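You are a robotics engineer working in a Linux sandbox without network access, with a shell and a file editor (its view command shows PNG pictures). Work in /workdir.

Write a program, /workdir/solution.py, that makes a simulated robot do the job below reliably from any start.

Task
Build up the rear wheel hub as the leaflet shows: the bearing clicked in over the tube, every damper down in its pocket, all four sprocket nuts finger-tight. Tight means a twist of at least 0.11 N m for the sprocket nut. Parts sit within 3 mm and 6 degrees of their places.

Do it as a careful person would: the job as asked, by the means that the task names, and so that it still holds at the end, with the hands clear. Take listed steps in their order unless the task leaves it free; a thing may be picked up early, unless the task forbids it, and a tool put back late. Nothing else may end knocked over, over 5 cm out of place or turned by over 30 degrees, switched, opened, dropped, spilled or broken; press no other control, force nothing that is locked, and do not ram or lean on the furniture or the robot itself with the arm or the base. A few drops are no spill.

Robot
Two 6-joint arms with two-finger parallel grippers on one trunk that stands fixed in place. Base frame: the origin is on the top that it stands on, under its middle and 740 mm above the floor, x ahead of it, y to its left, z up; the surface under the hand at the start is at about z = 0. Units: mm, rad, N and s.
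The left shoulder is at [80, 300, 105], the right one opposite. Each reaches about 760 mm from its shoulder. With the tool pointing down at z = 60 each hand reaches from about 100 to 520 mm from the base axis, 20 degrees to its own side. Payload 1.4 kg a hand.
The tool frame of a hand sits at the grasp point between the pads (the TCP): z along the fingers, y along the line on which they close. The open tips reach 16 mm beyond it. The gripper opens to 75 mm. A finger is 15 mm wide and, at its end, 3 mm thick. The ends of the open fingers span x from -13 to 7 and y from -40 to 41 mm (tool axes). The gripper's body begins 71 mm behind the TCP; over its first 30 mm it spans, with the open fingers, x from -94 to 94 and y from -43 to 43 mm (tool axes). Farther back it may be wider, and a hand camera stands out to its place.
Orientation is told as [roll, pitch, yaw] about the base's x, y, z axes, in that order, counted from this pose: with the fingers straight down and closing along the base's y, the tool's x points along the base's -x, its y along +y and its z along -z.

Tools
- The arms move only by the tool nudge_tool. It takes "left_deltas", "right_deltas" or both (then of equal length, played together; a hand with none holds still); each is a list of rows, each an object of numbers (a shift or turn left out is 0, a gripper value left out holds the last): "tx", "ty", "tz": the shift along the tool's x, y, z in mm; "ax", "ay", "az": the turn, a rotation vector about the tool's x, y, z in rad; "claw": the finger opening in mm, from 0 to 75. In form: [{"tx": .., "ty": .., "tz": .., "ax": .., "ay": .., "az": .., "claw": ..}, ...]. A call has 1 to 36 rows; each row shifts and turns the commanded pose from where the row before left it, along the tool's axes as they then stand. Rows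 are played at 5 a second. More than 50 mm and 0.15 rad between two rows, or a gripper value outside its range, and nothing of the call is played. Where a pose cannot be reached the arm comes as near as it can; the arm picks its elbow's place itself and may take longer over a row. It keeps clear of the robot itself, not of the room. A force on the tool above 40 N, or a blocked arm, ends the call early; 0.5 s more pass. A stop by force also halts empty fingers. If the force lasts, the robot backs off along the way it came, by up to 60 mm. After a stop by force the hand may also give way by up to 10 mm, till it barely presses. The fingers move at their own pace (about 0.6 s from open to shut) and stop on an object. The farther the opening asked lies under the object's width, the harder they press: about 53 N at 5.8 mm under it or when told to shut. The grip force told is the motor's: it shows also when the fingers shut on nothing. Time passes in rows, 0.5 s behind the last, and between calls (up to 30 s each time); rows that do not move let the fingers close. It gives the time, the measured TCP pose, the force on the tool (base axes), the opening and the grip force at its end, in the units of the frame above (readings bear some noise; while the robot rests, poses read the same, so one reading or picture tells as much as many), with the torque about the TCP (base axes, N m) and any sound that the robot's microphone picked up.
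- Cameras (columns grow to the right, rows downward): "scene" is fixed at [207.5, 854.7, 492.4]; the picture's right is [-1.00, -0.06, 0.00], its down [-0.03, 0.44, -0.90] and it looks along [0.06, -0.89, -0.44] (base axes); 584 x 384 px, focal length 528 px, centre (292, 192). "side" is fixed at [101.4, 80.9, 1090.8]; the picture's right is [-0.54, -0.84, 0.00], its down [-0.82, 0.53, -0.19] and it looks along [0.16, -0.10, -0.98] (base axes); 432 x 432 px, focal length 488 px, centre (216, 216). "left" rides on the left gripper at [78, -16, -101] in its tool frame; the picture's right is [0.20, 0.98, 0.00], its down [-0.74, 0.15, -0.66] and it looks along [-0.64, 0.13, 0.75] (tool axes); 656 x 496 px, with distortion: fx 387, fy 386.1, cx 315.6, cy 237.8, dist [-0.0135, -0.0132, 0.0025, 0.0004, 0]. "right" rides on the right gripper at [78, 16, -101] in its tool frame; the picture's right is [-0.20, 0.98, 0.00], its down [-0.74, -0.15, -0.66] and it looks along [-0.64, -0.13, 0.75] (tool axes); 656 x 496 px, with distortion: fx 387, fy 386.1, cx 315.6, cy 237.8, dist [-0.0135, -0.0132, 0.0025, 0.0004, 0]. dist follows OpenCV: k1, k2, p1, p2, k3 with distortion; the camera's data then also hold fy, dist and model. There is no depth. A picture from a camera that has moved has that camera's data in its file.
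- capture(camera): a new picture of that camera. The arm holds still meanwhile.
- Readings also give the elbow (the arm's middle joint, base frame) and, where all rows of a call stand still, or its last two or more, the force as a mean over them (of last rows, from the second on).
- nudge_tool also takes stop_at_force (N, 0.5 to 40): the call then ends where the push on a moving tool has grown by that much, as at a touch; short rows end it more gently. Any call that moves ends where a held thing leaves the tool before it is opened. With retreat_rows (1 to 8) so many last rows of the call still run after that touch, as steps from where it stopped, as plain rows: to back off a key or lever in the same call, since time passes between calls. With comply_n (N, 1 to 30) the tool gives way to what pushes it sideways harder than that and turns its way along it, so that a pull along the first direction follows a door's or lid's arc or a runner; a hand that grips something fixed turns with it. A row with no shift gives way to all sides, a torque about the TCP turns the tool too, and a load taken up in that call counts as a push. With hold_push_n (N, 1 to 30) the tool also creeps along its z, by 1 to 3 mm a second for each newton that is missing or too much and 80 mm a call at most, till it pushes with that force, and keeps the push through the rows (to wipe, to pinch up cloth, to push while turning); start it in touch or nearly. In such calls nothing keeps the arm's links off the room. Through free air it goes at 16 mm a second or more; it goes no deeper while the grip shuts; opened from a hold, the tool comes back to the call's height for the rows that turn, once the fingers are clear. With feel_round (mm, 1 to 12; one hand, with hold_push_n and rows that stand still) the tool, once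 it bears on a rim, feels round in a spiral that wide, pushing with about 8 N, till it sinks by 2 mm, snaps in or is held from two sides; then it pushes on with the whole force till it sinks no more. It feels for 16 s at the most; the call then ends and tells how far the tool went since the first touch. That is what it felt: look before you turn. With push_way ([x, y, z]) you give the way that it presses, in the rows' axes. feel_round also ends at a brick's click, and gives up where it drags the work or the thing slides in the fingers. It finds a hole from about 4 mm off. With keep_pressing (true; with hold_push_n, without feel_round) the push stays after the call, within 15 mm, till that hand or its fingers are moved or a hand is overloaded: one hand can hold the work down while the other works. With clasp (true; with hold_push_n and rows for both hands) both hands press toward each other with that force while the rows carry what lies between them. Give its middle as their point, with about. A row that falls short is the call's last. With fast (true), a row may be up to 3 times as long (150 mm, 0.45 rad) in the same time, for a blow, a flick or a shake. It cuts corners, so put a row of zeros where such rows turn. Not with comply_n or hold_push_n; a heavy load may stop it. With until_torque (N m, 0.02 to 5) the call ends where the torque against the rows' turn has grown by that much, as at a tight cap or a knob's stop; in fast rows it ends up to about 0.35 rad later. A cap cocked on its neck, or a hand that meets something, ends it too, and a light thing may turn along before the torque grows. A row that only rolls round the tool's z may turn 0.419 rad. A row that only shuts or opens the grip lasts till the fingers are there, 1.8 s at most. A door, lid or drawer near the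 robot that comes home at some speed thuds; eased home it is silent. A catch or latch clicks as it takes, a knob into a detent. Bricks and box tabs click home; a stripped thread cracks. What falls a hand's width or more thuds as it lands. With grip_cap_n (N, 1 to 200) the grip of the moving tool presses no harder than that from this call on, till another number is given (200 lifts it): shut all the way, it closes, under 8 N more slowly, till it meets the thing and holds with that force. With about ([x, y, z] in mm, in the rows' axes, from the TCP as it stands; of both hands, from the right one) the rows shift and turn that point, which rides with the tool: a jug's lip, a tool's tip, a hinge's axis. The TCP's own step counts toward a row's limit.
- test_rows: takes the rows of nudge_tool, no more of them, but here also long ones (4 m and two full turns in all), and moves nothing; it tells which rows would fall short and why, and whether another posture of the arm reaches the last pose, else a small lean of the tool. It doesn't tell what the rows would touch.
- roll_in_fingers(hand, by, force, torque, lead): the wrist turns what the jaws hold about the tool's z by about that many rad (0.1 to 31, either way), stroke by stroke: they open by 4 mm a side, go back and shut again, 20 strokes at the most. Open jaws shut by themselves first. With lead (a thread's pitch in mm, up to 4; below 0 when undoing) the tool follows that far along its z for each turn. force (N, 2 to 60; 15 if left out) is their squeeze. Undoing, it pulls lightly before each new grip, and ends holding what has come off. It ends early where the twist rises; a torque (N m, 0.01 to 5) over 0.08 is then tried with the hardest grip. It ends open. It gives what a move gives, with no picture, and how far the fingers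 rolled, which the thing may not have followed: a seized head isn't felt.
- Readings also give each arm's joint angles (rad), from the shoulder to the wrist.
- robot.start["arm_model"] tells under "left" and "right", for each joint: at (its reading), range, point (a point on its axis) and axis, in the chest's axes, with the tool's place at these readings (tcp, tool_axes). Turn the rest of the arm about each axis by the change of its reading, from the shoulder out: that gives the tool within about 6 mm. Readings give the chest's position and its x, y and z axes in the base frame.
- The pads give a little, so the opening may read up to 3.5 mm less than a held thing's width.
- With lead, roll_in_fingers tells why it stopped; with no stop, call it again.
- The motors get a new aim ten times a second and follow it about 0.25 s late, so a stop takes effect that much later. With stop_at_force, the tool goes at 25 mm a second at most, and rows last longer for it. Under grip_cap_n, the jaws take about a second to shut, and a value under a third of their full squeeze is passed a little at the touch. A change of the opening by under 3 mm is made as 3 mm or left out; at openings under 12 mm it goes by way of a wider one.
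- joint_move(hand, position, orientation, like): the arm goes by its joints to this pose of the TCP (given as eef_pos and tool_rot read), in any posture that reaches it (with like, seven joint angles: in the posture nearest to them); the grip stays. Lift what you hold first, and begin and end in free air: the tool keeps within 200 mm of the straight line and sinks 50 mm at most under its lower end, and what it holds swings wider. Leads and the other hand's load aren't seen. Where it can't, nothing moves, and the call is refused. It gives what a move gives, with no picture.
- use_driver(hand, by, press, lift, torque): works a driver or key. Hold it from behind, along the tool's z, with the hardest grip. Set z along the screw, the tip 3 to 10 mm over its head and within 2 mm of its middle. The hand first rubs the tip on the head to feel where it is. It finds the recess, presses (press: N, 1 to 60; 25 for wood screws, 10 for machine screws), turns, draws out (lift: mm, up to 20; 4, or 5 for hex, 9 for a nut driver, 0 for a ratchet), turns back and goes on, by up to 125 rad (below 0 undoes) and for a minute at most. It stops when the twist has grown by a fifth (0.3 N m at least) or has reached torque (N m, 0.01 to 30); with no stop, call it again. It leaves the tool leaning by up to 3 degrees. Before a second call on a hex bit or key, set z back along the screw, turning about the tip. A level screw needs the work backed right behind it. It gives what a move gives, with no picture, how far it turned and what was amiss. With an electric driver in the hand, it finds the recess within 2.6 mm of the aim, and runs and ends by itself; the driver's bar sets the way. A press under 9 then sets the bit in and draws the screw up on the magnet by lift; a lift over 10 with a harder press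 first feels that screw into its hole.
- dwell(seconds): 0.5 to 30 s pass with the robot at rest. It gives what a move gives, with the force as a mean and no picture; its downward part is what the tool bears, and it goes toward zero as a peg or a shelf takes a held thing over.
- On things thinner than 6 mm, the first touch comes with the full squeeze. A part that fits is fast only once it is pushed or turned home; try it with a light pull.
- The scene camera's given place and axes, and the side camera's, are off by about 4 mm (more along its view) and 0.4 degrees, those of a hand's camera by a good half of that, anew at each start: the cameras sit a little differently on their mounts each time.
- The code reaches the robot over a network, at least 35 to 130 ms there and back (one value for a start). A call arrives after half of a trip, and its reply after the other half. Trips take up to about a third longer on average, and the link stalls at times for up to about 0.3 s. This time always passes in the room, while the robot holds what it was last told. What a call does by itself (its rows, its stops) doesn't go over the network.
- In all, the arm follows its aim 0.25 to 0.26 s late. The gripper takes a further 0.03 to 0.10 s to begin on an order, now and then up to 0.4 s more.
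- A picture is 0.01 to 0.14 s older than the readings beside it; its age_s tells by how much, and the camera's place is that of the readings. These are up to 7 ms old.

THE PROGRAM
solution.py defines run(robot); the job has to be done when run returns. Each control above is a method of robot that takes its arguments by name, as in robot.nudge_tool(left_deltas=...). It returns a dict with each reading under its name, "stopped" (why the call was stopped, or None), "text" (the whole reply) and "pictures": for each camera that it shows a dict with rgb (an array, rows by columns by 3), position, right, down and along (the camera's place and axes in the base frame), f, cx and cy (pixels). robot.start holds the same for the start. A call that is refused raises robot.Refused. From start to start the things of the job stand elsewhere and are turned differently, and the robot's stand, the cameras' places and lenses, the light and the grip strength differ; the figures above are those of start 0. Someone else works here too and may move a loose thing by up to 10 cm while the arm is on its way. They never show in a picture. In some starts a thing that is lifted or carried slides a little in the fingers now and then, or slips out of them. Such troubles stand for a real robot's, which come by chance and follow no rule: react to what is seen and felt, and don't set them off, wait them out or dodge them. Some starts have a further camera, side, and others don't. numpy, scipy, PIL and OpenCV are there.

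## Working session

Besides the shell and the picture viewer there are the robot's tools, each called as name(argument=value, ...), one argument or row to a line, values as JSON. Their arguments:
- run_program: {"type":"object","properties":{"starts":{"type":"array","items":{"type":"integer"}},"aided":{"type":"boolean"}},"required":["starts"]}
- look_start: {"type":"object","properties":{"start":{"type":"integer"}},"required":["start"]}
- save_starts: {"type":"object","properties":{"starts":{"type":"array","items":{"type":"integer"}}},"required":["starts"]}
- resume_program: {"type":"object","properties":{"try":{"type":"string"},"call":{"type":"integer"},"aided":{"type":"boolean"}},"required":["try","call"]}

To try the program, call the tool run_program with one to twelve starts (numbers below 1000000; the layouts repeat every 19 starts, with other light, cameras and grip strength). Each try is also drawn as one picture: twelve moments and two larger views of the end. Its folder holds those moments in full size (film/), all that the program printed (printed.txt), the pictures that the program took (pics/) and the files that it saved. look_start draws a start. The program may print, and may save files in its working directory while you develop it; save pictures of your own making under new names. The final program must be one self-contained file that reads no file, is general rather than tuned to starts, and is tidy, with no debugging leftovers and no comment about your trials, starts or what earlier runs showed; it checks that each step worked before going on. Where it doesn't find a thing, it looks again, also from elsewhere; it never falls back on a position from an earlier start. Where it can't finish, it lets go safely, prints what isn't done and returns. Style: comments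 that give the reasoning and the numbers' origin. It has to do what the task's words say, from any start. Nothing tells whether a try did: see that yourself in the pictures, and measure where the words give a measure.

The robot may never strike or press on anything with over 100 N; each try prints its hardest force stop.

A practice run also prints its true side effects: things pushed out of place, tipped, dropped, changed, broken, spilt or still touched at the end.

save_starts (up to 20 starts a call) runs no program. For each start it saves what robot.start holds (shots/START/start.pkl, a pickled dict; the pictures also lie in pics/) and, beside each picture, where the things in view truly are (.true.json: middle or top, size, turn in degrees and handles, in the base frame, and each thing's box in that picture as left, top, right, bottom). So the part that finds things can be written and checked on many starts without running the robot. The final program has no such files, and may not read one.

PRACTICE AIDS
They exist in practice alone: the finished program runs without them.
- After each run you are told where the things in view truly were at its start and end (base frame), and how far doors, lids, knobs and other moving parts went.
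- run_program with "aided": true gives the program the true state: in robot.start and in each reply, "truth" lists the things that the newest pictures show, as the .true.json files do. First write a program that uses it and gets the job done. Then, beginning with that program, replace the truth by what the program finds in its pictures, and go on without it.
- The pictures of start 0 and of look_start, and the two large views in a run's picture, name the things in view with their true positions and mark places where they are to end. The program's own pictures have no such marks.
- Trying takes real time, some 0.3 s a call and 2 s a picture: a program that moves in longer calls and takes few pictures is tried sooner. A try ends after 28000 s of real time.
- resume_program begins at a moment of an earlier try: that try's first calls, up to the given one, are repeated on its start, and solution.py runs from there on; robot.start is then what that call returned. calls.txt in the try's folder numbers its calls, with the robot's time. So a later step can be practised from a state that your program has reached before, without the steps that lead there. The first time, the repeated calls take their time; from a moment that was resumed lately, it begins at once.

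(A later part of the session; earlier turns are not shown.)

```bash
cd /workdir && cat src/10_frames.py src/20_vision.py
```

```text
import copy
from collections import Counter

import cv2
import numpy as np
from scipy.spatial import ConvexHull
from scipy.spatial.transform import Rotation

X, Y, Z = np.eye(3)
DEG = np.pi / 180


# ---------------------------------------------------------------- poses
# A pose is a 4 x 4 matrix in mm. All of these also take stacks of them.

def shift(x=0.0, y=0.0, z=0.0):
    x, y, z = np.broadcast_arrays(x, y, z)
    pose = np.zeros(x.shape + (4, 4)) + np.eye(4)
    pose[..., :3, 3] = np.stack([x, y, z], -1)
    return pose


def turn(axis, angle=1.0):
    """The turn by the rotation vector axis * angle."""
    vector = np.asarray(axis, float) * np.asarray(angle, float)[..., None]
    pose = np.zeros(vector.shape[:-1] + (4, 4)) + np.eye(4)
    pose[..., :3, :3] = Rotation.from_rotvec(vector.reshape(-1, 3)).as_matrix().reshape(vector.shape + (3,))
    return pose


def inverse(pose):
    back = np.zeros_like(pose) + np.eye(4)
    back[..., :3, :3] = np.swapaxes(pose[..., :3, :3], -1, -2)
    back[..., :3, 3] = -np.einsum("...ij,...i->...j", pose[..., :3, :3], pose[..., :3, 3])
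    return back


def apply(pose, points):
    points = np.asarray(points, float)
    if pose.ndim == 2:
        return points @ pose[:3, :3].T + pose[:3, 3]
    return points @ np.swapaxes(pose[..., :3, :3], -1, -2) + pose[..., None, :3, 3]


def place(pose):
    return pose[..., :3, 3]


def rotvec(pose):
    matrices = pose[..., :3, :3]
    return Rotation.from_matrix(matrices.reshape(-1, 3, 3)).as_rotvec().reshape(matrices.shape[:-1])


def rigid(pose):
    """The pose rid of rounding errors, which would grow threefold with each use of inverse in a loop."""
    return shift(*place(pose)) @ turn(rotvec(pose))


def moved(pose, step):
    """The pose turned about its own origin by step[:3] and shifted by step[3:], both in world axes."""
    result = turn(step[:3]) @ pose
    result[:3, 3] = place(pose) + step[3:]
    return result


def about(point, turning):
    """A turn about the origin, made about a point instead."""
    return shift(*point) @ turning @ shift(*-point)


def difference(pose, other):
    """The step that moves other to pose."""
    return np.concatenate([rotvec(pose @ inverse(other)), place(pose) - place(other)], -1)


def unit(vectors):
    return vectors / (np.linalg.norm(vectors, axis=-1, keepdims=True) + 1e-12)


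def tilt_of(pose):
    return np.arccos(np.clip(pose[..., 2, 2], -1, 1))


def yaw_of(pose):
    return np.arctan2(pose[..., 1, 0] - pose[..., 0, 1], pose[..., 0, 0] + pose[..., 1, 1])


def wrap(angle, period=2 * np.pi):
    return (angle + period / 2) % period - period / 2


# ---------------------------------------------------------------- kinematics
# Lengths and limits are those of robot.start["arm_model"]. Six angles serve both arms:
# base yaw, shoulder, elbow, wrist pitch, wrist sway (0 = straight) and roll.

UPPER_ARM, FOREARM, FOREARM_BEND, WRIST_LINK = 264.0, 252.24, 0.2402, 74.1
SHOULDER_OUT, WRIST_TO_TCP = 20.0, np.array([44.0, 0.0, 166.2])
LOWER = np.array([-2.58, -1.535, 0.42, -1.535, -1.535, -2.059])  # the elbow is kept from stretching out
UPPER = np.array([2.58, 2.059, 3.054, 1.535, 1.535, 2.059])
TOOL_DOWN = np.diag([-1.0, 1.0, -1.0, 1.0])


def arm_base(side):
    return np.array([60.0, 300.0 * side, 105.0])


def arm_points(side, q):
    """The shoulder, the elbow, the wrist's pitch joint and the wrist's middle."""
    upper, fore, wrist = q[..., 1], q[..., 1] + q[..., 2] - FOREARM_BEND, q[..., 1:4].sum(-1)
    angles = np.stack([0 * upper + np.pi / 2, upper, fore, wrist], -1)
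    lengths = np.array([SHOULDER_OUT, UPPER_ARM, FOREARM, WRIST_LINK])
    out, up = np.cumsum(lengths * np.sin(angles), -1), np.cumsum(lengths * np.cos(angles), -1)
    return arm_base(side) + np.stack([out * np.cos(q[..., :1]), out * np.sin(q[..., :1]), up], -1)


def forward(side, q):
    pose = turn(Z, q[..., 0]) @ turn(Y, q[..., 1:4].sum(-1) - np.pi) @ turn(X, q[..., 4]) @ turn(Z, q[..., 5])
    pose = pose @ TOOL_DOWN
    pose[..., :3, 3] = arm_points(side, q)[..., 3, :] + pose[..., :3, :3] @ WRIST_TO_TCP
    return pose


def backward(side, pose):
    """The joint angles for a tool pose. Out of reach the elbow comes out stretched, which LOWER rules out."""
    wrist = place(pose) - pose[..., :3, :3] @ WRIST_TO_TCP - arm_base(side)
    yaw = np.arctan2(wrist[..., 1], wrist[..., 0])
    rest = turn(Z, -yaw) @ pose @ TOOL_DOWN
    sway = -np.arcsin(np.clip(rest[..., 1, 2], -1, 1))
    pitch = np.arctan2(rest[..., 0, 2], rest[..., 2, 2]) + np.pi
    roll = np.arctan2(rest[..., 1, 0], rest[..., 1, 1])
    out = np.hypot(wrist[..., 0], wrist[..., 1]) - SHOULDER_OUT - WRIST_LINK * np.sin(pitch)
    up = wrist[..., 2] - WRIST_LINK * np.cos(pitch)
    bend = np.arccos(np.clip((out ** 2 + up ** 2 - UPPER_ARM ** 2 - FOREARM ** 2) / (2 * UPPER_ARM * FOREARM), -1, 1))
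    shoulder = np.arctan2(out, up) - np.arctan2(FOREARM * np.sin(bend), UPPER_ARM + FOREARM * np.cos(bend))
    elbow = bend + FOREARM_BEND
    return np.stack([yaw, shoulder, elbow, pitch - shoulder - elbow, sway, roll], -1)


def joint_room(q):
    """How far the nearest joint is from its limit, in rad; below zero the pose can't be reached."""
    return np.minimum(q - LOWER, UPPER - q).min(-1)


# ---------------------------------------------------------------- solids and edges

class Solid:
    """A convex solid, held as the planes of its corners' hull."""

    def __init__(self, corners):
        self.corners = np.asarray(corners, float)
        planes = np.unique(ConvexHull(self.corners).equations.round(4), axis=0)
        self.normals, self.offsets = planes[:, :3], planes[:, 3]
        self.middle = (self.corners.min(0) + self.corners.max(0)) / 2
        self.radius = np.linalg.norm(self.corners - self.middle, axis=1).max()

    def distance(self, points):
        """Signed, and too small rather than too large near the solid's edges."""
        return (points @ self.normals.T + self.offsets).max(-1)

    def crossed(self, eye, points, grown=0.0, beyond=False):
        """Whether the sight line to each point (or on beyond it) passes through the solid."""
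        start = self.normals @ eye + self.offsets - grown
        rate = (points - eye) @ self.normals.T
        along = -start / np.where(np.abs(rate) < 1e-9, 1e-9, rate)
        enters = np.where(rate < 0, along, 0).max(-1)
        leaves = np.where(rate >= 0, along, np.inf).min(-1)
        return enters < (leaves if beyond else np.minimum(leaves, 1))


class Slab(Solid):
    """The board, which hides what lies on the table close behind it, but nothing that stands on it."""

    def crossed(self, eye, points, grown=0.0, beyond=False):
        return super().crossed(eye, points) & (points[..., 2] < BOARD_TOP - 2.5) & (not beyond)


class Ring:
    """A round wall about the z axis. It serves as a Solid does, for eyes that look down on it."""

    def __init__(self, inner, outer, bottom, top):
        self.inner, self.outer, self.bottom, self.top = inner, outer, bottom, top
        self.corners = np.vstack([ring_points(outer, z, 24) for z in (bottom, top)])
        self.middle, self.radius = np.array([0, 0, (bottom + top) / 2]), np.hypot(outer, (top - bottom) / 2)

    def distance(self, points):
        radius, z = np.linalg.norm(points[..., :2], axis=-1), points[..., 2]
        return np.maximum(np.maximum(self.inner - radius, radius - self.outer), np.maximum(self.bottom - z, z - self.top))

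    def crossed(self, eye, points, grown=0.0, beyond=False):
        flat, down = (points - eye)[..., :2], np.minimum(points[..., 2] - eye[2], -1e-6)
        first, last = np.maximum((self.top + grown - eye[2]) / down, 0), (self.bottom - eye[2]) / down
        last = last if beyond else np.minimum(last, 1)
        nearest = np.clip(-(flat @ eye[:2]) / ((flat ** 2).sum(-1) + 1e-9), first, last)
        radii = np.linalg.norm(eye[:2] + np.stack([first, last, nearest])[..., None] * flat, axis=-1)
        return (first < last) & (radii.max(0) > self.inner - grown) & (radii.min(0) < self.outer + grown)


class Plate:
    """A round plate with round holes (x, y, radius), for telling what it hides."""

    def __init__(self, radius, thickness, holes):
        self.radius, self.thickness, self.holes = radius, thickness, np.array(holes)
        self.middle = np.array([0, 0, thickness / 2])

    def crossed(self, eye, points, grown=0.0, beyond=False):
        rays = points - eye
        along = np.stack([(z - eye[2]) / np.minimum(rays[..., 2], -1e-6) for z in (0, self.thickness)])
        at = eye[:2] + along[..., None] * rays[..., :2]
        through = (np.linalg.norm(at[..., None, :] - self.holes[:, :2], axis=-1) < self.holes[:, 2] - grown).all(0).any(-1)
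        return (np.linalg.norm(at, axis=-1) < self.radius + grown).any(0) & ~through & (beyond | (along[0] < 1.01))


def covers(solids, eye, points, grown=0.0, beyond=False):
    hit = np.zeros(points.shape[:-1], bool)
    for solid in solids:
        hit |= solid.crossed(eye, points, grown, beyond)
    return hit


def ring_points(radius, z, count, phase=0.0):
    angles = phase + np.arange(count) * 2 * np.pi / count
    return np.stack([radius * np.cos(angles), radius * np.sin(angles), np.full(count, float(z))], 1)


def drum(radius, bottom, top, sides=20, centre=(0, 0)):
    return Solid(np.vstack([ring_points(radius, bottom, sides), ring_points(radius, top, sides)]) + [*centre[:2], 0])


def block(low, high):
    return Solid([[x, y, z] for x in (low[0], high[0]) for y in (low[1], high[1]) for z in (low[2], high[2])])


# An edge is an array of samples: point (3), tangent (3), the way to its brighter side (3, or zeros), and the
# contrast from which on it speaks for the thing. Bare ground gives about 0.2, a clear edge 0.8.

PLAIN, DIM = 0.4, 0.27


def circle(radius, z, count, brighter=0, centre=(0, 0)):
    """brighter: +1 if the outside is brighter, -1 if the inside is."""
    out = ring_points(1.0, 0, count, np.pi / count)
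    return np.hstack([radius * out + [*centre[:2], z], np.cross(Z, out), brighter * out, np.full((count, 1), PLAIN)])


def line(start, end, count, brighter=(0, 0, 0)):
    start, end = np.asarray(start, float), np.asarray(end, float)
    points = start + (end - start) * ((np.arange(count) + 0.5) / count)[:, None]
    return np.hstack([points, np.tile([*unit(end - start), *brighter, PLAIN], (count, 1))])


def outline(corners, spacing, closed=True):
    ends = list(corners[1:]) + ([corners[0]] if closed else [])
    return np.vstack([line(a, b, max(1, round(np.linalg.norm(np.subtract(b, a)) / spacing)))
                      for a, b in zip(corners, ends)])


def dim(edges):
    """Edges that show in some lights only, so that their lack tells little."""
    return np.c_[edges[:, :9], np.full(len(edges), DIM)]


def carried(pose, edges):
    return np.hstack([apply(pose, edges[:, :3]), edges[:, 3:6] @ pose[:3, :3].T, edges[:, 6:9] @ pose[:3, :3].T, edges[:, 9:]])


def fourfold(edges, phase=0.0):
    return np.vstack([carried(turn(Z, phase + k * np.pi / 2), edges) for k in range(4)])


class Shape:
    """What a thing looks like, in its own frame: its edges, and the solids that hide some of them.

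    flank: radius, bottom and top of a round side, whose outline depends on the eye.
    dark:  the thing is black, so that only its outline shows, and that as a step up in brightness.
    inner: edges of a dark thing that show none the less.
    """

    def __init__(self, edges, solids=(), flank=None, dark=False, inner=()):
        self.edges, self.solids, self.flank, self.dark = np.vstack(edges), list(solids), flank, dark
        self.inner = np.vstack(inner) if len(inner) else np.zeros((0, 10))
        self.round = np.abs((self.edges[:, :2] * self.edges[:, 3:5]).sum(1)).max() < 1e-6

    def seen_from(self, eye):
        edges = self.edges
        if self.flank and np.hypot(*eye[:2]) > 1.5 * self.flank[0]:
            radius, bottom, top = self.flank
            bearing, half = np.arctan2(eye[1], eye[0]), np.arccos(radius / np.hypot(*eye[:2]))
            feet = [radius * np.array([np.cos(a), np.sin(a)]) for a in (bearing - half, bearing + half)]
            count = int((top - bottom) / 2 * np.hypot(*eye[:2]) / np.linalg.norm(eye)) + 1
            edges = np.vstack([edges] + [line([*foot, bottom], [*foot, top], count) for foot in feet])
        if self.dark:
            across = unit(np.cross(edges[:, 3:6], edges[:, :3] - eye))
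            left, right = (covers(self.solids, eye, edges[:, :3] + way * across, beyond=True) for way in (0.35, -0.35))
            edges = np.hstack([edges[:, :6], across * np.where(left, -1, 1)[:, None], edges[:, 9:]])[left != right]
            return np.vstack([edges, self.inner[~covers(self.solids, eye, self.inner[:, :3], -0.15)]])
        return edges[~covers(self.solids, eye, edges[:, :3], -0.15)]


# ---------------------------------------------------------------- pictures

def camera_pose(picture):
    pose = shift(*picture["position"])
    pose[:3, :3] = Rotation.from_matrix(np.array([picture[k] for k in ("right", "down", "along")]).T).as_matrix()
    return pose


class View:
    """A picture, the pose of its camera, and what is known to stand in the way."""

    def __init__(self, picture, pose):
        self.rgb, self.pose = picture["rgb"], pose
        self.screens, self.balls, self.seams = [], np.zeros((0, 4)), np.zeros((0, 2, 3))
        self.focal = np.array([picture["f"], picture.get("fy", picture["f"])])
        self.centre = np.array([picture["cx"], picture["cy"]])
        self.distortion = np.array(picture.get("dist", np.zeros(5)), float)
        # The square root evens out the contrast of edges in light and in shade.
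        self.develop(np.sqrt(self.rgb.astype(np.float32) / 255 + 0.01))

    def develop(self, tone):
        self.tone, self.maps = cv2.GaussianBlur(tone, (0, 0), 0.8), None
        self.slopes = [cv2.Sobel(self.tone, -1, *order) / 8 for order in ((1, 0), (0, 1))]
        self.faint = max(0.006, 2.5 * float(np.median(np.linalg.norm(self.slopes[0][::4, ::4], axis=2))))

    def scale(self, point):
        """Pixels per mm."""
        return self.focal[0] / np.linalg.norm(point - place(self.pose))

    def coarse(self, thing):
        """The view at half its size if a thing looks large in it, so that a rough guess finds its edges."""
        if self.scale(thing.middle) * thing.kind.radius < 55:
            return self
        half = copy.copy(self)
        half.focal, half.centre = self.focal / 2, (self.centre - 0.5) / 2
        half.develop(cv2.resize(self.tone, None, fx=0.5, fy=0.5, interpolation=cv2.INTER_AREA))
        return half

    def pixels(self, points):
        local = apply(inverse(self.pose), points)
        x, y = np.moveaxis(np.clip(local[..., :2] / np.maximum(local[..., 2:], 1), -1.6, 1.6), -1, 0)
        k1, k2, p1, p2, k3 = self.distortion
        r2 = x * x + y * y
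        radial = 1 + r2 * (k1 + r2 * (k2 + r2 * k3))
        bent = [x * radial + 2 * p1 * x * y + p2 * (r2 + 2 * x * x), y * radial + p1 * (r2 + 2 * y * y) + 2 * p2 * x * y]
        return np.stack(bent, -1) * self.focal + self.centre

    def rays(self, pixels):
        matrix = np.array([[self.focal[0], 0, self.centre[0]], [0, self.focal[1], self.centre[1]], [0, 0, 1]])
        flat = cv2.undistortPoints(np.asarray(pixels, float).reshape(-1, 1, 2), matrix, self.distortion)[:, 0]
        return np.c_[flat, np.ones(len(flat))] @ self.pose[:3, :3].T

    def on_level(self, pixels, z):
        rays = self.rays(pixels)
        return place(self.pose) + rays * ((z - self.pose[2, 3]) / np.minimum(rays[:, 2], -1e-3))[:, None]

    def framed(self, pixels):
        # The gripper's body fills the picture's lowest fifth.
        height, width = self.tone.shape[:2]
        return (pixels > 3).all(-1) & (pixels[..., 0] < width - 4) & (pixels[..., 1] < 0.77 * height)

    def hide_behind(self, screens):
        """screens: what stands in the way, as (solids, pose) pairs."""
        eye = place(self.pose)
        self.screens = [(solid, inverse(pose)) for solids, pose in screens for solid in solids]
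        self.balls = np.reshape([[*apply(pose, solid.middle) - eye, solid.radius] for solids, pose in screens for solid in solids], (-1, 4))

    def shows(self, points, grown=0.8, beyond=False):
        eye = place(self.pose)
        clear = self.framed(self.pixels(points)) & ((points - eye) @ self.pose[:3, 2] > 30)
        if clear.any():
            # Only a solid whose ball reaches into the cone of these sight lines can hide any.
            rays, distances = unit(points[clear] - eye), np.linalg.norm(self.balls[:, :3], axis=1)
            axis, sizes = unit(rays.mean(0)), (self.balls[:, 3] + 2 * grown + 1) / distances
            aside = np.arccos(np.clip(self.balls[:, :3] @ axis / distances, -1, 1)) - np.arccos(min((rays @ axis).min(), 1))
            for k in np.flatnonzero((sizes > 1) | (aside < np.arcsin(np.minimum(sizes, 1)))):
                solid, back = self.screens[k]
                clear[clear] = ~solid.crossed(apply(back, eye), apply(back, points[clear]), grown, beyond)
        return clear

    def on_seams(self, edges):
        """Which edge samples run along a known straight edge in the picture, within 2.5 mm and 12 degrees."""
        rays, (starts, ends) = edges[:, :3] - place(self.pose), np.moveaxis(self.seams - place(self.pose), 1, 0)
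        planes = unit(np.cross(starts, ends))
        between = (rays @ np.cross(planes, starts).T > 0) & (rays @ np.cross(ends, planes).T > 0)
        along = np.abs(unit(np.cross(rays, edges[:, 3:6])) @ planes.T) > np.cos(12 * DEG)
        return (between & along & (np.abs(rays @ planes.T) < 2.5)).any(1)

    def sample(self, image, pixels):
        rows = pixels.reshape(-1, pixels.shape[-2], 2).astype(np.float32)
        return cv2.remap(image, rows, None, cv2.INTER_LINEAR).reshape(*pixels.shape[:-1], -1)

    def edges_of(self, shape, pose):
        """The shape's edge samples that this view should show, in the shape's frame."""
        edges = shape.seen_from(apply(inverse(pose), place(self.pose)))
        return edges[self.shows(apply(pose, edges[:, :3]))]

    def trace(self, edges):
        """Pixels, normals and polarity (1: brighter along the normal, 0: not known) of edge samples."""
        pixels = self.pixels(edges[:, :3])
        normals = unit(self.pixels(edges[:, :3] + 0.1 * edges[:, 3:6]) - pixels)[:, ::-1] * [-1, 1]
        side = ((self.pixels(edges[:, :3] + 0.1 * edges[:, 6:9]) - pixels) * normals).sum(1)
        return pixels, normals * np.where(side < 0, -1, 1)[:, None], np.abs(side) > 1e-6

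    def contrast(self, pixels, normals, polar):
        """The slope of the picture across each edge sample at several pixels: (samples, pixels)."""
        slope = sum(self.sample(self.slopes[k], pixels) * normals[:, None, k:k + 1] for k in (0, 1))
        return np.linalg.norm(slope, axis=2) * (~polar[:, None] | (slope.sum(2) > 0))

    def match(self, edges, reach):
        """Seeks each sample's edge along its normal: (found pixels, normals, whether found)."""
        pixels, normals, polar = self.trace(edges)
        steps = np.arange(-reach - 1, reach + 1.01, 0.5)
        slope = self.contrast(pixels[:, None] + normals[:, None] * steps[:, None], normals, polar)
        peaks = (slope[:, 1:-1] >= slope[:, :-2]) & (slope[:, 1:-1] > slope[:, 2:])
        merit = np.sqrt(slope[:, 1:-1]) * peaks * np.exp(-(steps[1:-1] / reach) ** 2)
        best, rows = merit.argmax(1) + 1, np.arange(len(edges))
        before, top, after = (slope[rows, best + k] for k in (-1, 0, 1))
        offset = steps[best] + 0.25 * (before - after) / np.minimum(before - 2 * top + after, -1e-9)
        return pixels + normals * offset[:, None], normals, (merit.max(1) > 0) & (top > self.faint)

    def edge_maps(self):
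        """The contrast at each pixel, from 0 to 255: for 16 ways to the brighter side, then for 8 with either side brighter."""
        if self.maps is None:
            self.maps = np.zeros((24,) + self.tone.shape[:2], np.uint8)
            for k, (x, y, _) in enumerate(ring_points(1, 0, 16)[:8]):
                slope = cv2.addWeighted(self.slopes[0], x, self.slopes[1], y, 0)
                size, rising = np.sqrt(cv2.transform(slope * slope, np.ones((1, 3)))), cv2.transform(slope, np.ones((1, 3))) > 0
                self.maps[16 + k] = 255 * size / (size + 3 * self.faint)
                self.maps[k], self.maps[8 + k] = self.maps[16 + k] * rising, self.maps[16 + k] * ~rising
        return self.maps

    def slide(self, edges, reach, stride=1.0):
        """Slides the edges' picture over the view: (best mean contrast from 0 to 1, its shift in pixels)."""
        pixels, normals, polar = self.trace(edges)
        ways = np.rint(np.arctan2(normals[:, 1], normals[:, 0]) * 8 / np.pi).astype(int)
        steps, (height, width) = np.arange(-reach, reach + 0.01, stride), self.tone.shape[:2]
        columns, rows = (np.clip(np.rint(pixels[:, k, None] + steps), 0, end - 1).astype(np.int32) for k, end in enumerate((width, height)))
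        rows += np.where(polar, ways % 16, 16 + ways % 8)[:, None].astype(np.int32) * height
        merit = self.edge_maps().take(rows[:, :, None] * width + columns[:, None]).mean(0) / 255
        row, column = np.unravel_index(merit.argmax(), merit.shape)
        return merit.max(), steps[[column, row]]


class Fit:
    """A shape's pose refined until its edges lie on those of one or more views.

    spread: how far the pose may lie from expected, as a 6 x 6 covariance or as six deviations
    (turns about, then shifts along the world's axes). reaches: the search width of each round, in pixels.
    ties: gives further misfits of a pose, each in its own deviations.
    Afterwards share is the part of the expected edge samples that were found within a pixel.
    """

    def __init__(self, shape, pose, views, spread, reaches=(5, 3, 2, 2), expected=None, ties=None):
        spread = np.asarray(spread, float)
        prior = np.linalg.inv(spread) if spread.ndim == 2 else np.diag(spread ** -2.0)
        expected = pose if expected is None else expected
        self.shape, self.pose, self.share, self.count, self.information = shape, pose, 0.0, 0, np.zeros((6, 6))
        for reach in reaches:
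            matches, wanted = [], 0
            for view in views:
                edges = view.edges_of(shape, self.pose)
                wanted += len(edges)
                if len(edges):
                    pixels, normals, found = view.match(carried(self.pose, edges), reach)
                    matches.append((view, edges[found, :3], pixels[found], normals[found]))
            if sum(len(match[1]) for match in matches) < 6:
                self.share, self.count = 0.0, 0
                return
            for _ in range(3):
                errors, rates = map(np.concatenate, zip(*(self.linearised(*match) for match in matches)))
                # Cauchy weights. Neighbouring samples err alike, so each counts as good to 1 px only.
                weights = 1 / (1 + (errors / max(0.5, reach / 4)) ** 2)
                self.information = rates.T @ (rates * weights[:, None])
                pull = rates.T @ (weights * errors) + prior @ difference(self.pose, expected)
                stiffness = self.information + prior
                if ties:
                    misfits = ties(self.pose)
                    rates = np.array([ties(moved(self.pose, step)) - misfits for step in 1e-3 * np.eye(6)]) / 1e-3
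                    pull, stiffness = pull + rates @ misfits, stiffness + rates @ rates.T
                self.pose = moved(self.pose, -np.linalg.solve(stiffness, pull))
            if shape.round:
                self.pose = self.pose @ turn(Z, -yaw_of(inverse(expected) @ self.pose))
            self.count = float(np.exp(-errors ** 2).sum())
            self.share = self.count / wanted

    def linearised(self, view, points, pixels, normals):
        points = apply(self.pose, points)
        local = apply(inverse(view.pose), points)
        gain = normals * view.focal / local[:, 2:]
        rate = np.c_[gain, -(gain * local[:, :2]).sum(1) / local[:, 2]] @ view.pose[:3, :3].T
        return ((view.pixels(points) - pixels) * normals).sum(1), np.c_[np.cross(points - place(self.pose), rate), rate]


def slid(shape, pose, view, reach, stride=1.0, level=True):
    """The pose shifted to where the shape's edges suit the view best: (merit, pose).

    It is shifted along its own level, or else square to the line of sight.
    """
    edges = carried(pose, view.edges_of(shape, pose))
    if len(edges) < 8:
        return 0.0, pose
    merit, by = view.slide(edges, reach, stride)
    middle, eye = edges[:, :3].mean(0), place(view.pose)
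    pixel = view.pixels(middle) + by
    there = view.on_level(pixel, middle[2])[0] if level else eye + unit(view.rays(pixel)[0]) * np.linalg.norm(middle - eye)
    return merit, shift(*(there - middle)) @ pose
```

```bash
cd /workdir && cat src/30_things.py
```

```text
# ---------------------------------------------------------------- the hand's form
# In the tool frame, measured in pictures of the fingers. Each finger is a fin: its front edge (on the
# camera's side) is straight, its back slants away toward -x.

TIP = 16.0
OPEN = 75.0
FINGER_FRONT = 7.0
FINGER_Z = np.array([16.0, 11.0, 0.0, -15.0, -30.0, -45.0, -55.0, -62.0])
FINGER_BACK = np.array([-6.0, -9.8, -18.8, -29.3, -40.2, -62.0, -88.0, -94.0])
FINGER_THICK = np.array([2.7, 3.2, 5.1, 8.8, 15.0, 21.4, 26.0, 28.0])


def finger_slice(z, spacing=1e3):
    """Points on the inner and outer face of the +y finger, shut."""
    back, thick = (np.interp(-z, -FINGER_Z, values) for values in (FINGER_BACK, FINGER_THICK))
    xs = np.linspace(back, FINGER_FRONT, int((FINGER_FRONT - back) / spacing) + 2)
    return [[x, y, z] for x in xs for y in (0, thick)]


def both_fingers(points, opening):
    points = np.add(points, [0, opening / 2, 0])
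    return [points, points * [1, -1, 1]]


def finger_solids(opening):
    pieces = [sum((finger_slice(z) for z in levels), []) for levels in (FINGER_Z[:3], FINGER_Z[2:5], FINGER_Z[4:])]
    return [Solid(points) for piece in pieces for points in both_fingers(piece, opening)]


FINGER_POINTS = sum((finger_slice(z, 5 + (TIP - z) / 5) for z in (16, 12, 7, 1, -6, -15, -25, -36, -47, -60)), [])


def hand_points(side, opening):
    """Points on the fingers, the gripper's body and the camera, for telling how near they come to things."""
    body = [[x, y, z] for x in np.linspace(-94, 5, 4) for y in (-43, 0, 43) for z in (-66, -101)]
    camera = [[x, y - 16 * side, z] for x, z in ((62, -108), (86, -86), (106, -110), (84, -132)) for y in (-19, 19)]
    return np.vstack(both_fingers(FINGER_POINTS, opening) + [body, camera, [[40, 0, -112]]])


def finger_shape():
    """The outline of the open fingers as their own camera sees it."""
    edges = []
    for way in (-1, 1):
        back = [[x, way * OPEN / 2, z] for x, z in ((-10.7, 9.8), (-19.75, -1.2), (-30.1, -16.2), (-41.05, -31.2))]
        front = [[6.55, way * (OPEN / 2 + y), z]
                 for y, z in ((2.96, 10.8), (4.76, 0.8), (6.84, -11.2), (13.81, -28.2), (21.41, -46.2))]
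        edges += [line(a, b, 8, (-1, 0, 1)) for a, b in zip(back, back[1:])]
        edges += [line(a, b, 8, (0, way, 0)) for a, b in zip(front, front[1:])]
        edges.append(line([5.5, way * (OPEN / 2 + 0.6), TIP], [5.5, way * (OPEN / 2 + 1.4), TIP], 4, Z))
    return Shape(edges)


# ---------------------------------------------------------------- the things
# Sizes in mm, measured in hand camera pictures. Each origin lies in the middle of the underside, but a
# damper's lies on the hub's axis, with its pocket along x.

BOARD_TOP, MAT_TOP = 12.0, 14.0
BOARD_HALF = np.array([135.0, 370.0])
HUB_HEIGHT, BOSS_TOP, SEAT_FLOOR, POCKET_FLOOR = 70.0, 66.0, 56.3, 48.0
CARRIER_DISC, CARRIER_BOSS, STUD_TOP, STUD_CIRCLE = 23.15, 35.0, 41.35, 45.0
SPROCKET_TOP = CARRIER_DISC + 6.0
LEAFLET_HALF, MAT_HALF = 210.0, 85.0
STUDS = ring_points(STUD_CIRCLE, 0, 4, 45 * DEG)


class Kind:
    """A kind of thing.

    bulk:  the room that it takes.
    folds: how often it looks the same in a full turn about its z (0: it is round).
    screen: what of it hides other things, if not all its bulk.
    seams: the ends of its long straight edges, which a part's outline could be mistaken for.
    """

    def __init__(self, name, shape, bulk, folds=0, screen=None, seams=()):
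        self.name, self.shape, self.bulk, self.folds, self.screen = name, shape, bulk, folds, screen or bulk
        self.seams = np.reshape(seams, (-1, 2, 3))
        self.points = np.vstack([solid.corners for solid in bulk])
        self.middle = (self.points.min(0) + self.points.max(0)) / 2
        self.height, self.radius = self.points[:, 2].max(), np.linalg.norm(self.points - self.middle, axis=1).max()


def slab_kind(name, half, bottom, top):
    lower, upper = ([[x * half[0], y * half[1], z] for x, y in ((1, 1), (-1, 1), (-1, -1), (1, -1))] for z in (bottom, top))
    seams = [[corners[k - 1], corners[k]] for corners in (lower, upper) for k in range(4)]
    return Kind(name, Shape([outline(upper, 12)]), [Slab(lower + upper)], 2, seams=seams)


def hub_kind():
    rib = np.vstack([line([26, y, 68.7], [55, y, 68.7], 7) for y in (-1.6, 1.6)])
    edges = [circle(62.0, HUB_HEIGHT, 64), circle(57.1, HUB_HEIGHT, 64), circle(22.74, BOSS_TOP, 32),
             circle(18.87, BOSS_TOP, 28), circle(9.9, SEAT_FLOOR, 14), circle(72.3, 47.2, 40), fourfold(rib, 45 * DEG)]
    walls = [Ring(57.1, 62, 0, HUB_HEIGHT), Ring(18.87, 22.74, 0, BOSS_TOP)]
    floors = [Ring(9.9, 19, 0, SEAT_FLOOR), Ring(19, 72.3, 0, POCKET_FLOOR)]
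    ribs = [Solid(apply(turn(Z, (45 + 90 * k) * DEG), block([22, -1.6, POCKET_FLOOR], [58, 1.6, 68.7]).corners)) for k in range(4)]
    return Kind("hub", Shape(edges, walls), walls + floors + ribs, 4)


def carrier_kind():
    studs = [drum(4, CARRIER_DISC, STUD_TOP, 8, at) for at in STUDS]
    boss = Ring(11.4, 24.5, CARRIER_DISC, CARRIER_BOSS)
    edges = [circle(59.3, CARRIER_DISC, 64), circle(23.46, CARRIER_BOSS, 32), circle(17.74, CARRIER_BOSS + 0.2, 32, 1),
             circle(11.4, CARRIER_BOSS + 0.2, 12)] + [circle(2.95, STUD_TOP, 8, centre=at) for at in STUDS]
    bulk = [Ring(0, 60, 0, CARRIER_DISC), boss] + studs
    return Kind("carrier", Shape(edges, bulk[1:]), bulk, 4, [Ring(0, 60, 17, CARRIER_DISC)] + bulk[1:])


def sprocket_kind():
    holes = [(0, 0, 25.25)] + [(x, y, 11.7) for x, y, _ in ring_points(48.1, 0, 4)] + [(x, y, 4.25) for x, y, _ in STUDS]
    edges = [circle(radius, 6, int(4 + 1.44 * radius), centre=(x, y)) for x, y, radius in holes]
    return Kind("sprocket", Shape(edges), [Ring(25.25, 74.5, 0, 6)], 4, [Plate(74.5, 6, holes)])


def wheel_kind(carrier, sprocket):
    """The carrier with the sprocket on it, which hides its rim."""
    raised = shift(z=CARRIER_DISC)
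    holes = carried(raised, sprocket.shape.edges)
    holes = holes[np.abs(np.linalg.norm(holes[:, :2], axis=1) - STUD_CIRCLE) + np.abs(np.abs(holes[:, 0]) - np.abs(holes[:, 1])) > 12]
    edges = [holes, carrier.shape.edges[carrier.shape.edges[:, 2] > CARRIER_DISC]]
    return Kind("wheel", Shape(edges, carrier.shape.solids), carrier.bulk + [Ring(25.25, 74.5, CARRIER_DISC, SPROCKET_TOP)], 4)


def sleeve_solid(radius, chamfer, height):
    levels = ((radius - 0.6 * chamfer, 0), (radius, chamfer), (radius, height - chamfer), (radius - 0.6 * chamfer, height))
    return Solid(np.vstack([ring_points(r, z, 32) for r, z in levels]))


def tube_kind():
    edges = [circle(r, z, count, brighter) for z in (0, 44) for r, count, brighter in ((9.05, 28, 0), (6.05, 22, 1))]
    return Kind("tube", Shape(edges, [sleeve_solid(9.3, 0.5, 44)], flank=(9.35, 1, 43)), [drum(9.5, 0, 44, 12)])


def collar_kind():
    edges = [circle(r, z, 32) for r, z in ((10.36, 0), (10.85, 0.85), (10.85, 23.15), (10.36, 24))]
    bores = [circle(6.15, z, 20, 1) for z in (0, 24)]
    shape = Shape(edges, [sleeve_solid(10.85, 0.85, 24)], flank=(10.85, 1, 23), dark=True, inner=bores)
    return Kind("collar", shape, [drum(11, 0, 24, 12)])


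def bearing_kind():
    rings = ((18.4, 40, 0), (15.52, 36, 0), (9.17, 24, 0), (6.12, 20, 1))
    edges = [circle(r, z, count, brighter) for z in (0, 12) for r, count, brighter in rings]
    return Kind("bearing", Shape(edges, [drum(18.4, 0, 12, 32)]), [drum(18.5, 0, 12, 16)])


def nut_kind():
    top, foot = ring_points(7.37, 12.8, 6), ring_points(7.37, 1.2, 6)
    edges = [outline(list(top), 1.9), circle(4.15, 12.8, 20, 1), circle(4.15, 0, 20, 1), circle(8.5, 1.2, 24), circle(8.5, 0, 24)]
    solids = [Solid(np.vstack([top, foot])), drum(8.5, 0, 1.2, 16)]
    return Kind("nut", Shape(edges + [line(a, b, 4) for a, b in zip(top, foot)], solids), solids, 6)


def damper_kind():
    """Two rubber blocks, chamfered above and below, and a thin web between their undersides."""

    def level(corners, radius, z):
        inner, end, outer, slot = corners
        arc = np.linspace(np.arctan2(outer[1], outer[0]), np.arctan2(slot[1], slot[0]), 5)
        return np.array([[*inner, z], [*end, z]] + [[radius * np.cos(a), radius * np.sin(a), z] for a in arc])

    wide = ((23.1, 6.0), (20.76, 16.2), (41.5, 37.0), (55.3, 6.0))
    narrow = ((25.0, 7.6), (23.1, 16.6), (41.4, 35.0), (53.6, 7.6))
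    levels = np.array([level(narrow, 54.2, 0), level(wide, 55.6, 3.8), level(wide, 55.6, 16.85), level(narrow, 54.2, 20)])
    edges, inner, solids = [], [], []
    for corners in (levels, levels * [1, -1, 1]):
        rims = [[line(a, b, n) for a, b, n in zip(ring, np.roll(ring, -1, 0), (4, 10, 3, 3, 3, 3, 10))] for ring in corners]
        edges += sum(rims, []) + [line(corners[k, i], corners[k + 1, i], n) for i in (0, 1, 2, 6) for k, n in enumerate((2, 5, 2))]
        inner += rims[3] + [dim(edge) for edge in rims[2] + [line(corners[1, i], corners[2, i], 5) for i in (0, 1, 2, 6)]]
        solids.append(Solid(corners.reshape(-1, 3)))
    edges += [line([x, -5, z], [x, 5, z], 5) for x in (27.45, 49.4) for z in (0, 2.45)]
    solids.append(block([27.45, -8, 0], [49.4, 8, 2.45]))
    return Kind("damper", Shape(edges, solids, dark=True, inner=inner), solids, 1)


BOARD, MAT = slab_kind("board", BOARD_HALF, 0, BOARD_TOP), slab_kind("mat", (MAT_HALF, MAT_HALF), BOARD_TOP, MAT_TOP)
BOARD_RIM = outline(BOARD.seams[4:, 0], 1.5)[:, :3]
HUB, CARRIER, SPROCKET = hub_kind(), carrier_kind(), sprocket_kind()
WHEEL = wheel_kind(CARRIER, SPROCKET)
TUBE, COLLAR, BEARING, NUT, DAMPER = tube_kind(), collar_kind(), bearing_kind(), nut_kind(), damper_kind()
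LEAFLET = Kind("leaflet", None, [Solid([[x, y, z] for x, z in ((0, 0), (193, 265), (193, 0)) for y in (-LEAFLET_HALF, LEAFLET_HALF)])],
               seams=[[[0.73 * z, y, z] for y in (-LEAFLET_HALF, LEAFLET_HALF)] for z in (-2, 3, 8)])
BARS = Kind("bars", None, [block([-67, y - 7, 0], [67, y + 7, 12]) for y in (-35, 35)])  # that the sprocket waits on
# The robot's post and the feet of its arms, with 10 mm to spare: the calibration may shift the frame by that much.
STAND = Kind("stand", None, [drum(60, 0, 75), drum(40, 0, 700, 12)] + [drum(58, 0, 150, 12, (60, y)) for y in (-300, 300)]
             + [block([10, y - 112, 0], [110, y + 112, 8]) for y in (-300, 300)])


class Thing:
    """flat: whether it rests on a level, and doesn't lean. level: the height of its origin when it was last set down."""

    def __init__(self, kind, pose, flat=True):
        self.kind, self.pose, self.flat, self.level = kind, pose, flat, pose[2, 3]

    @property
    def middle(self):
        return apply(self.pose, self.kind.middle)
```

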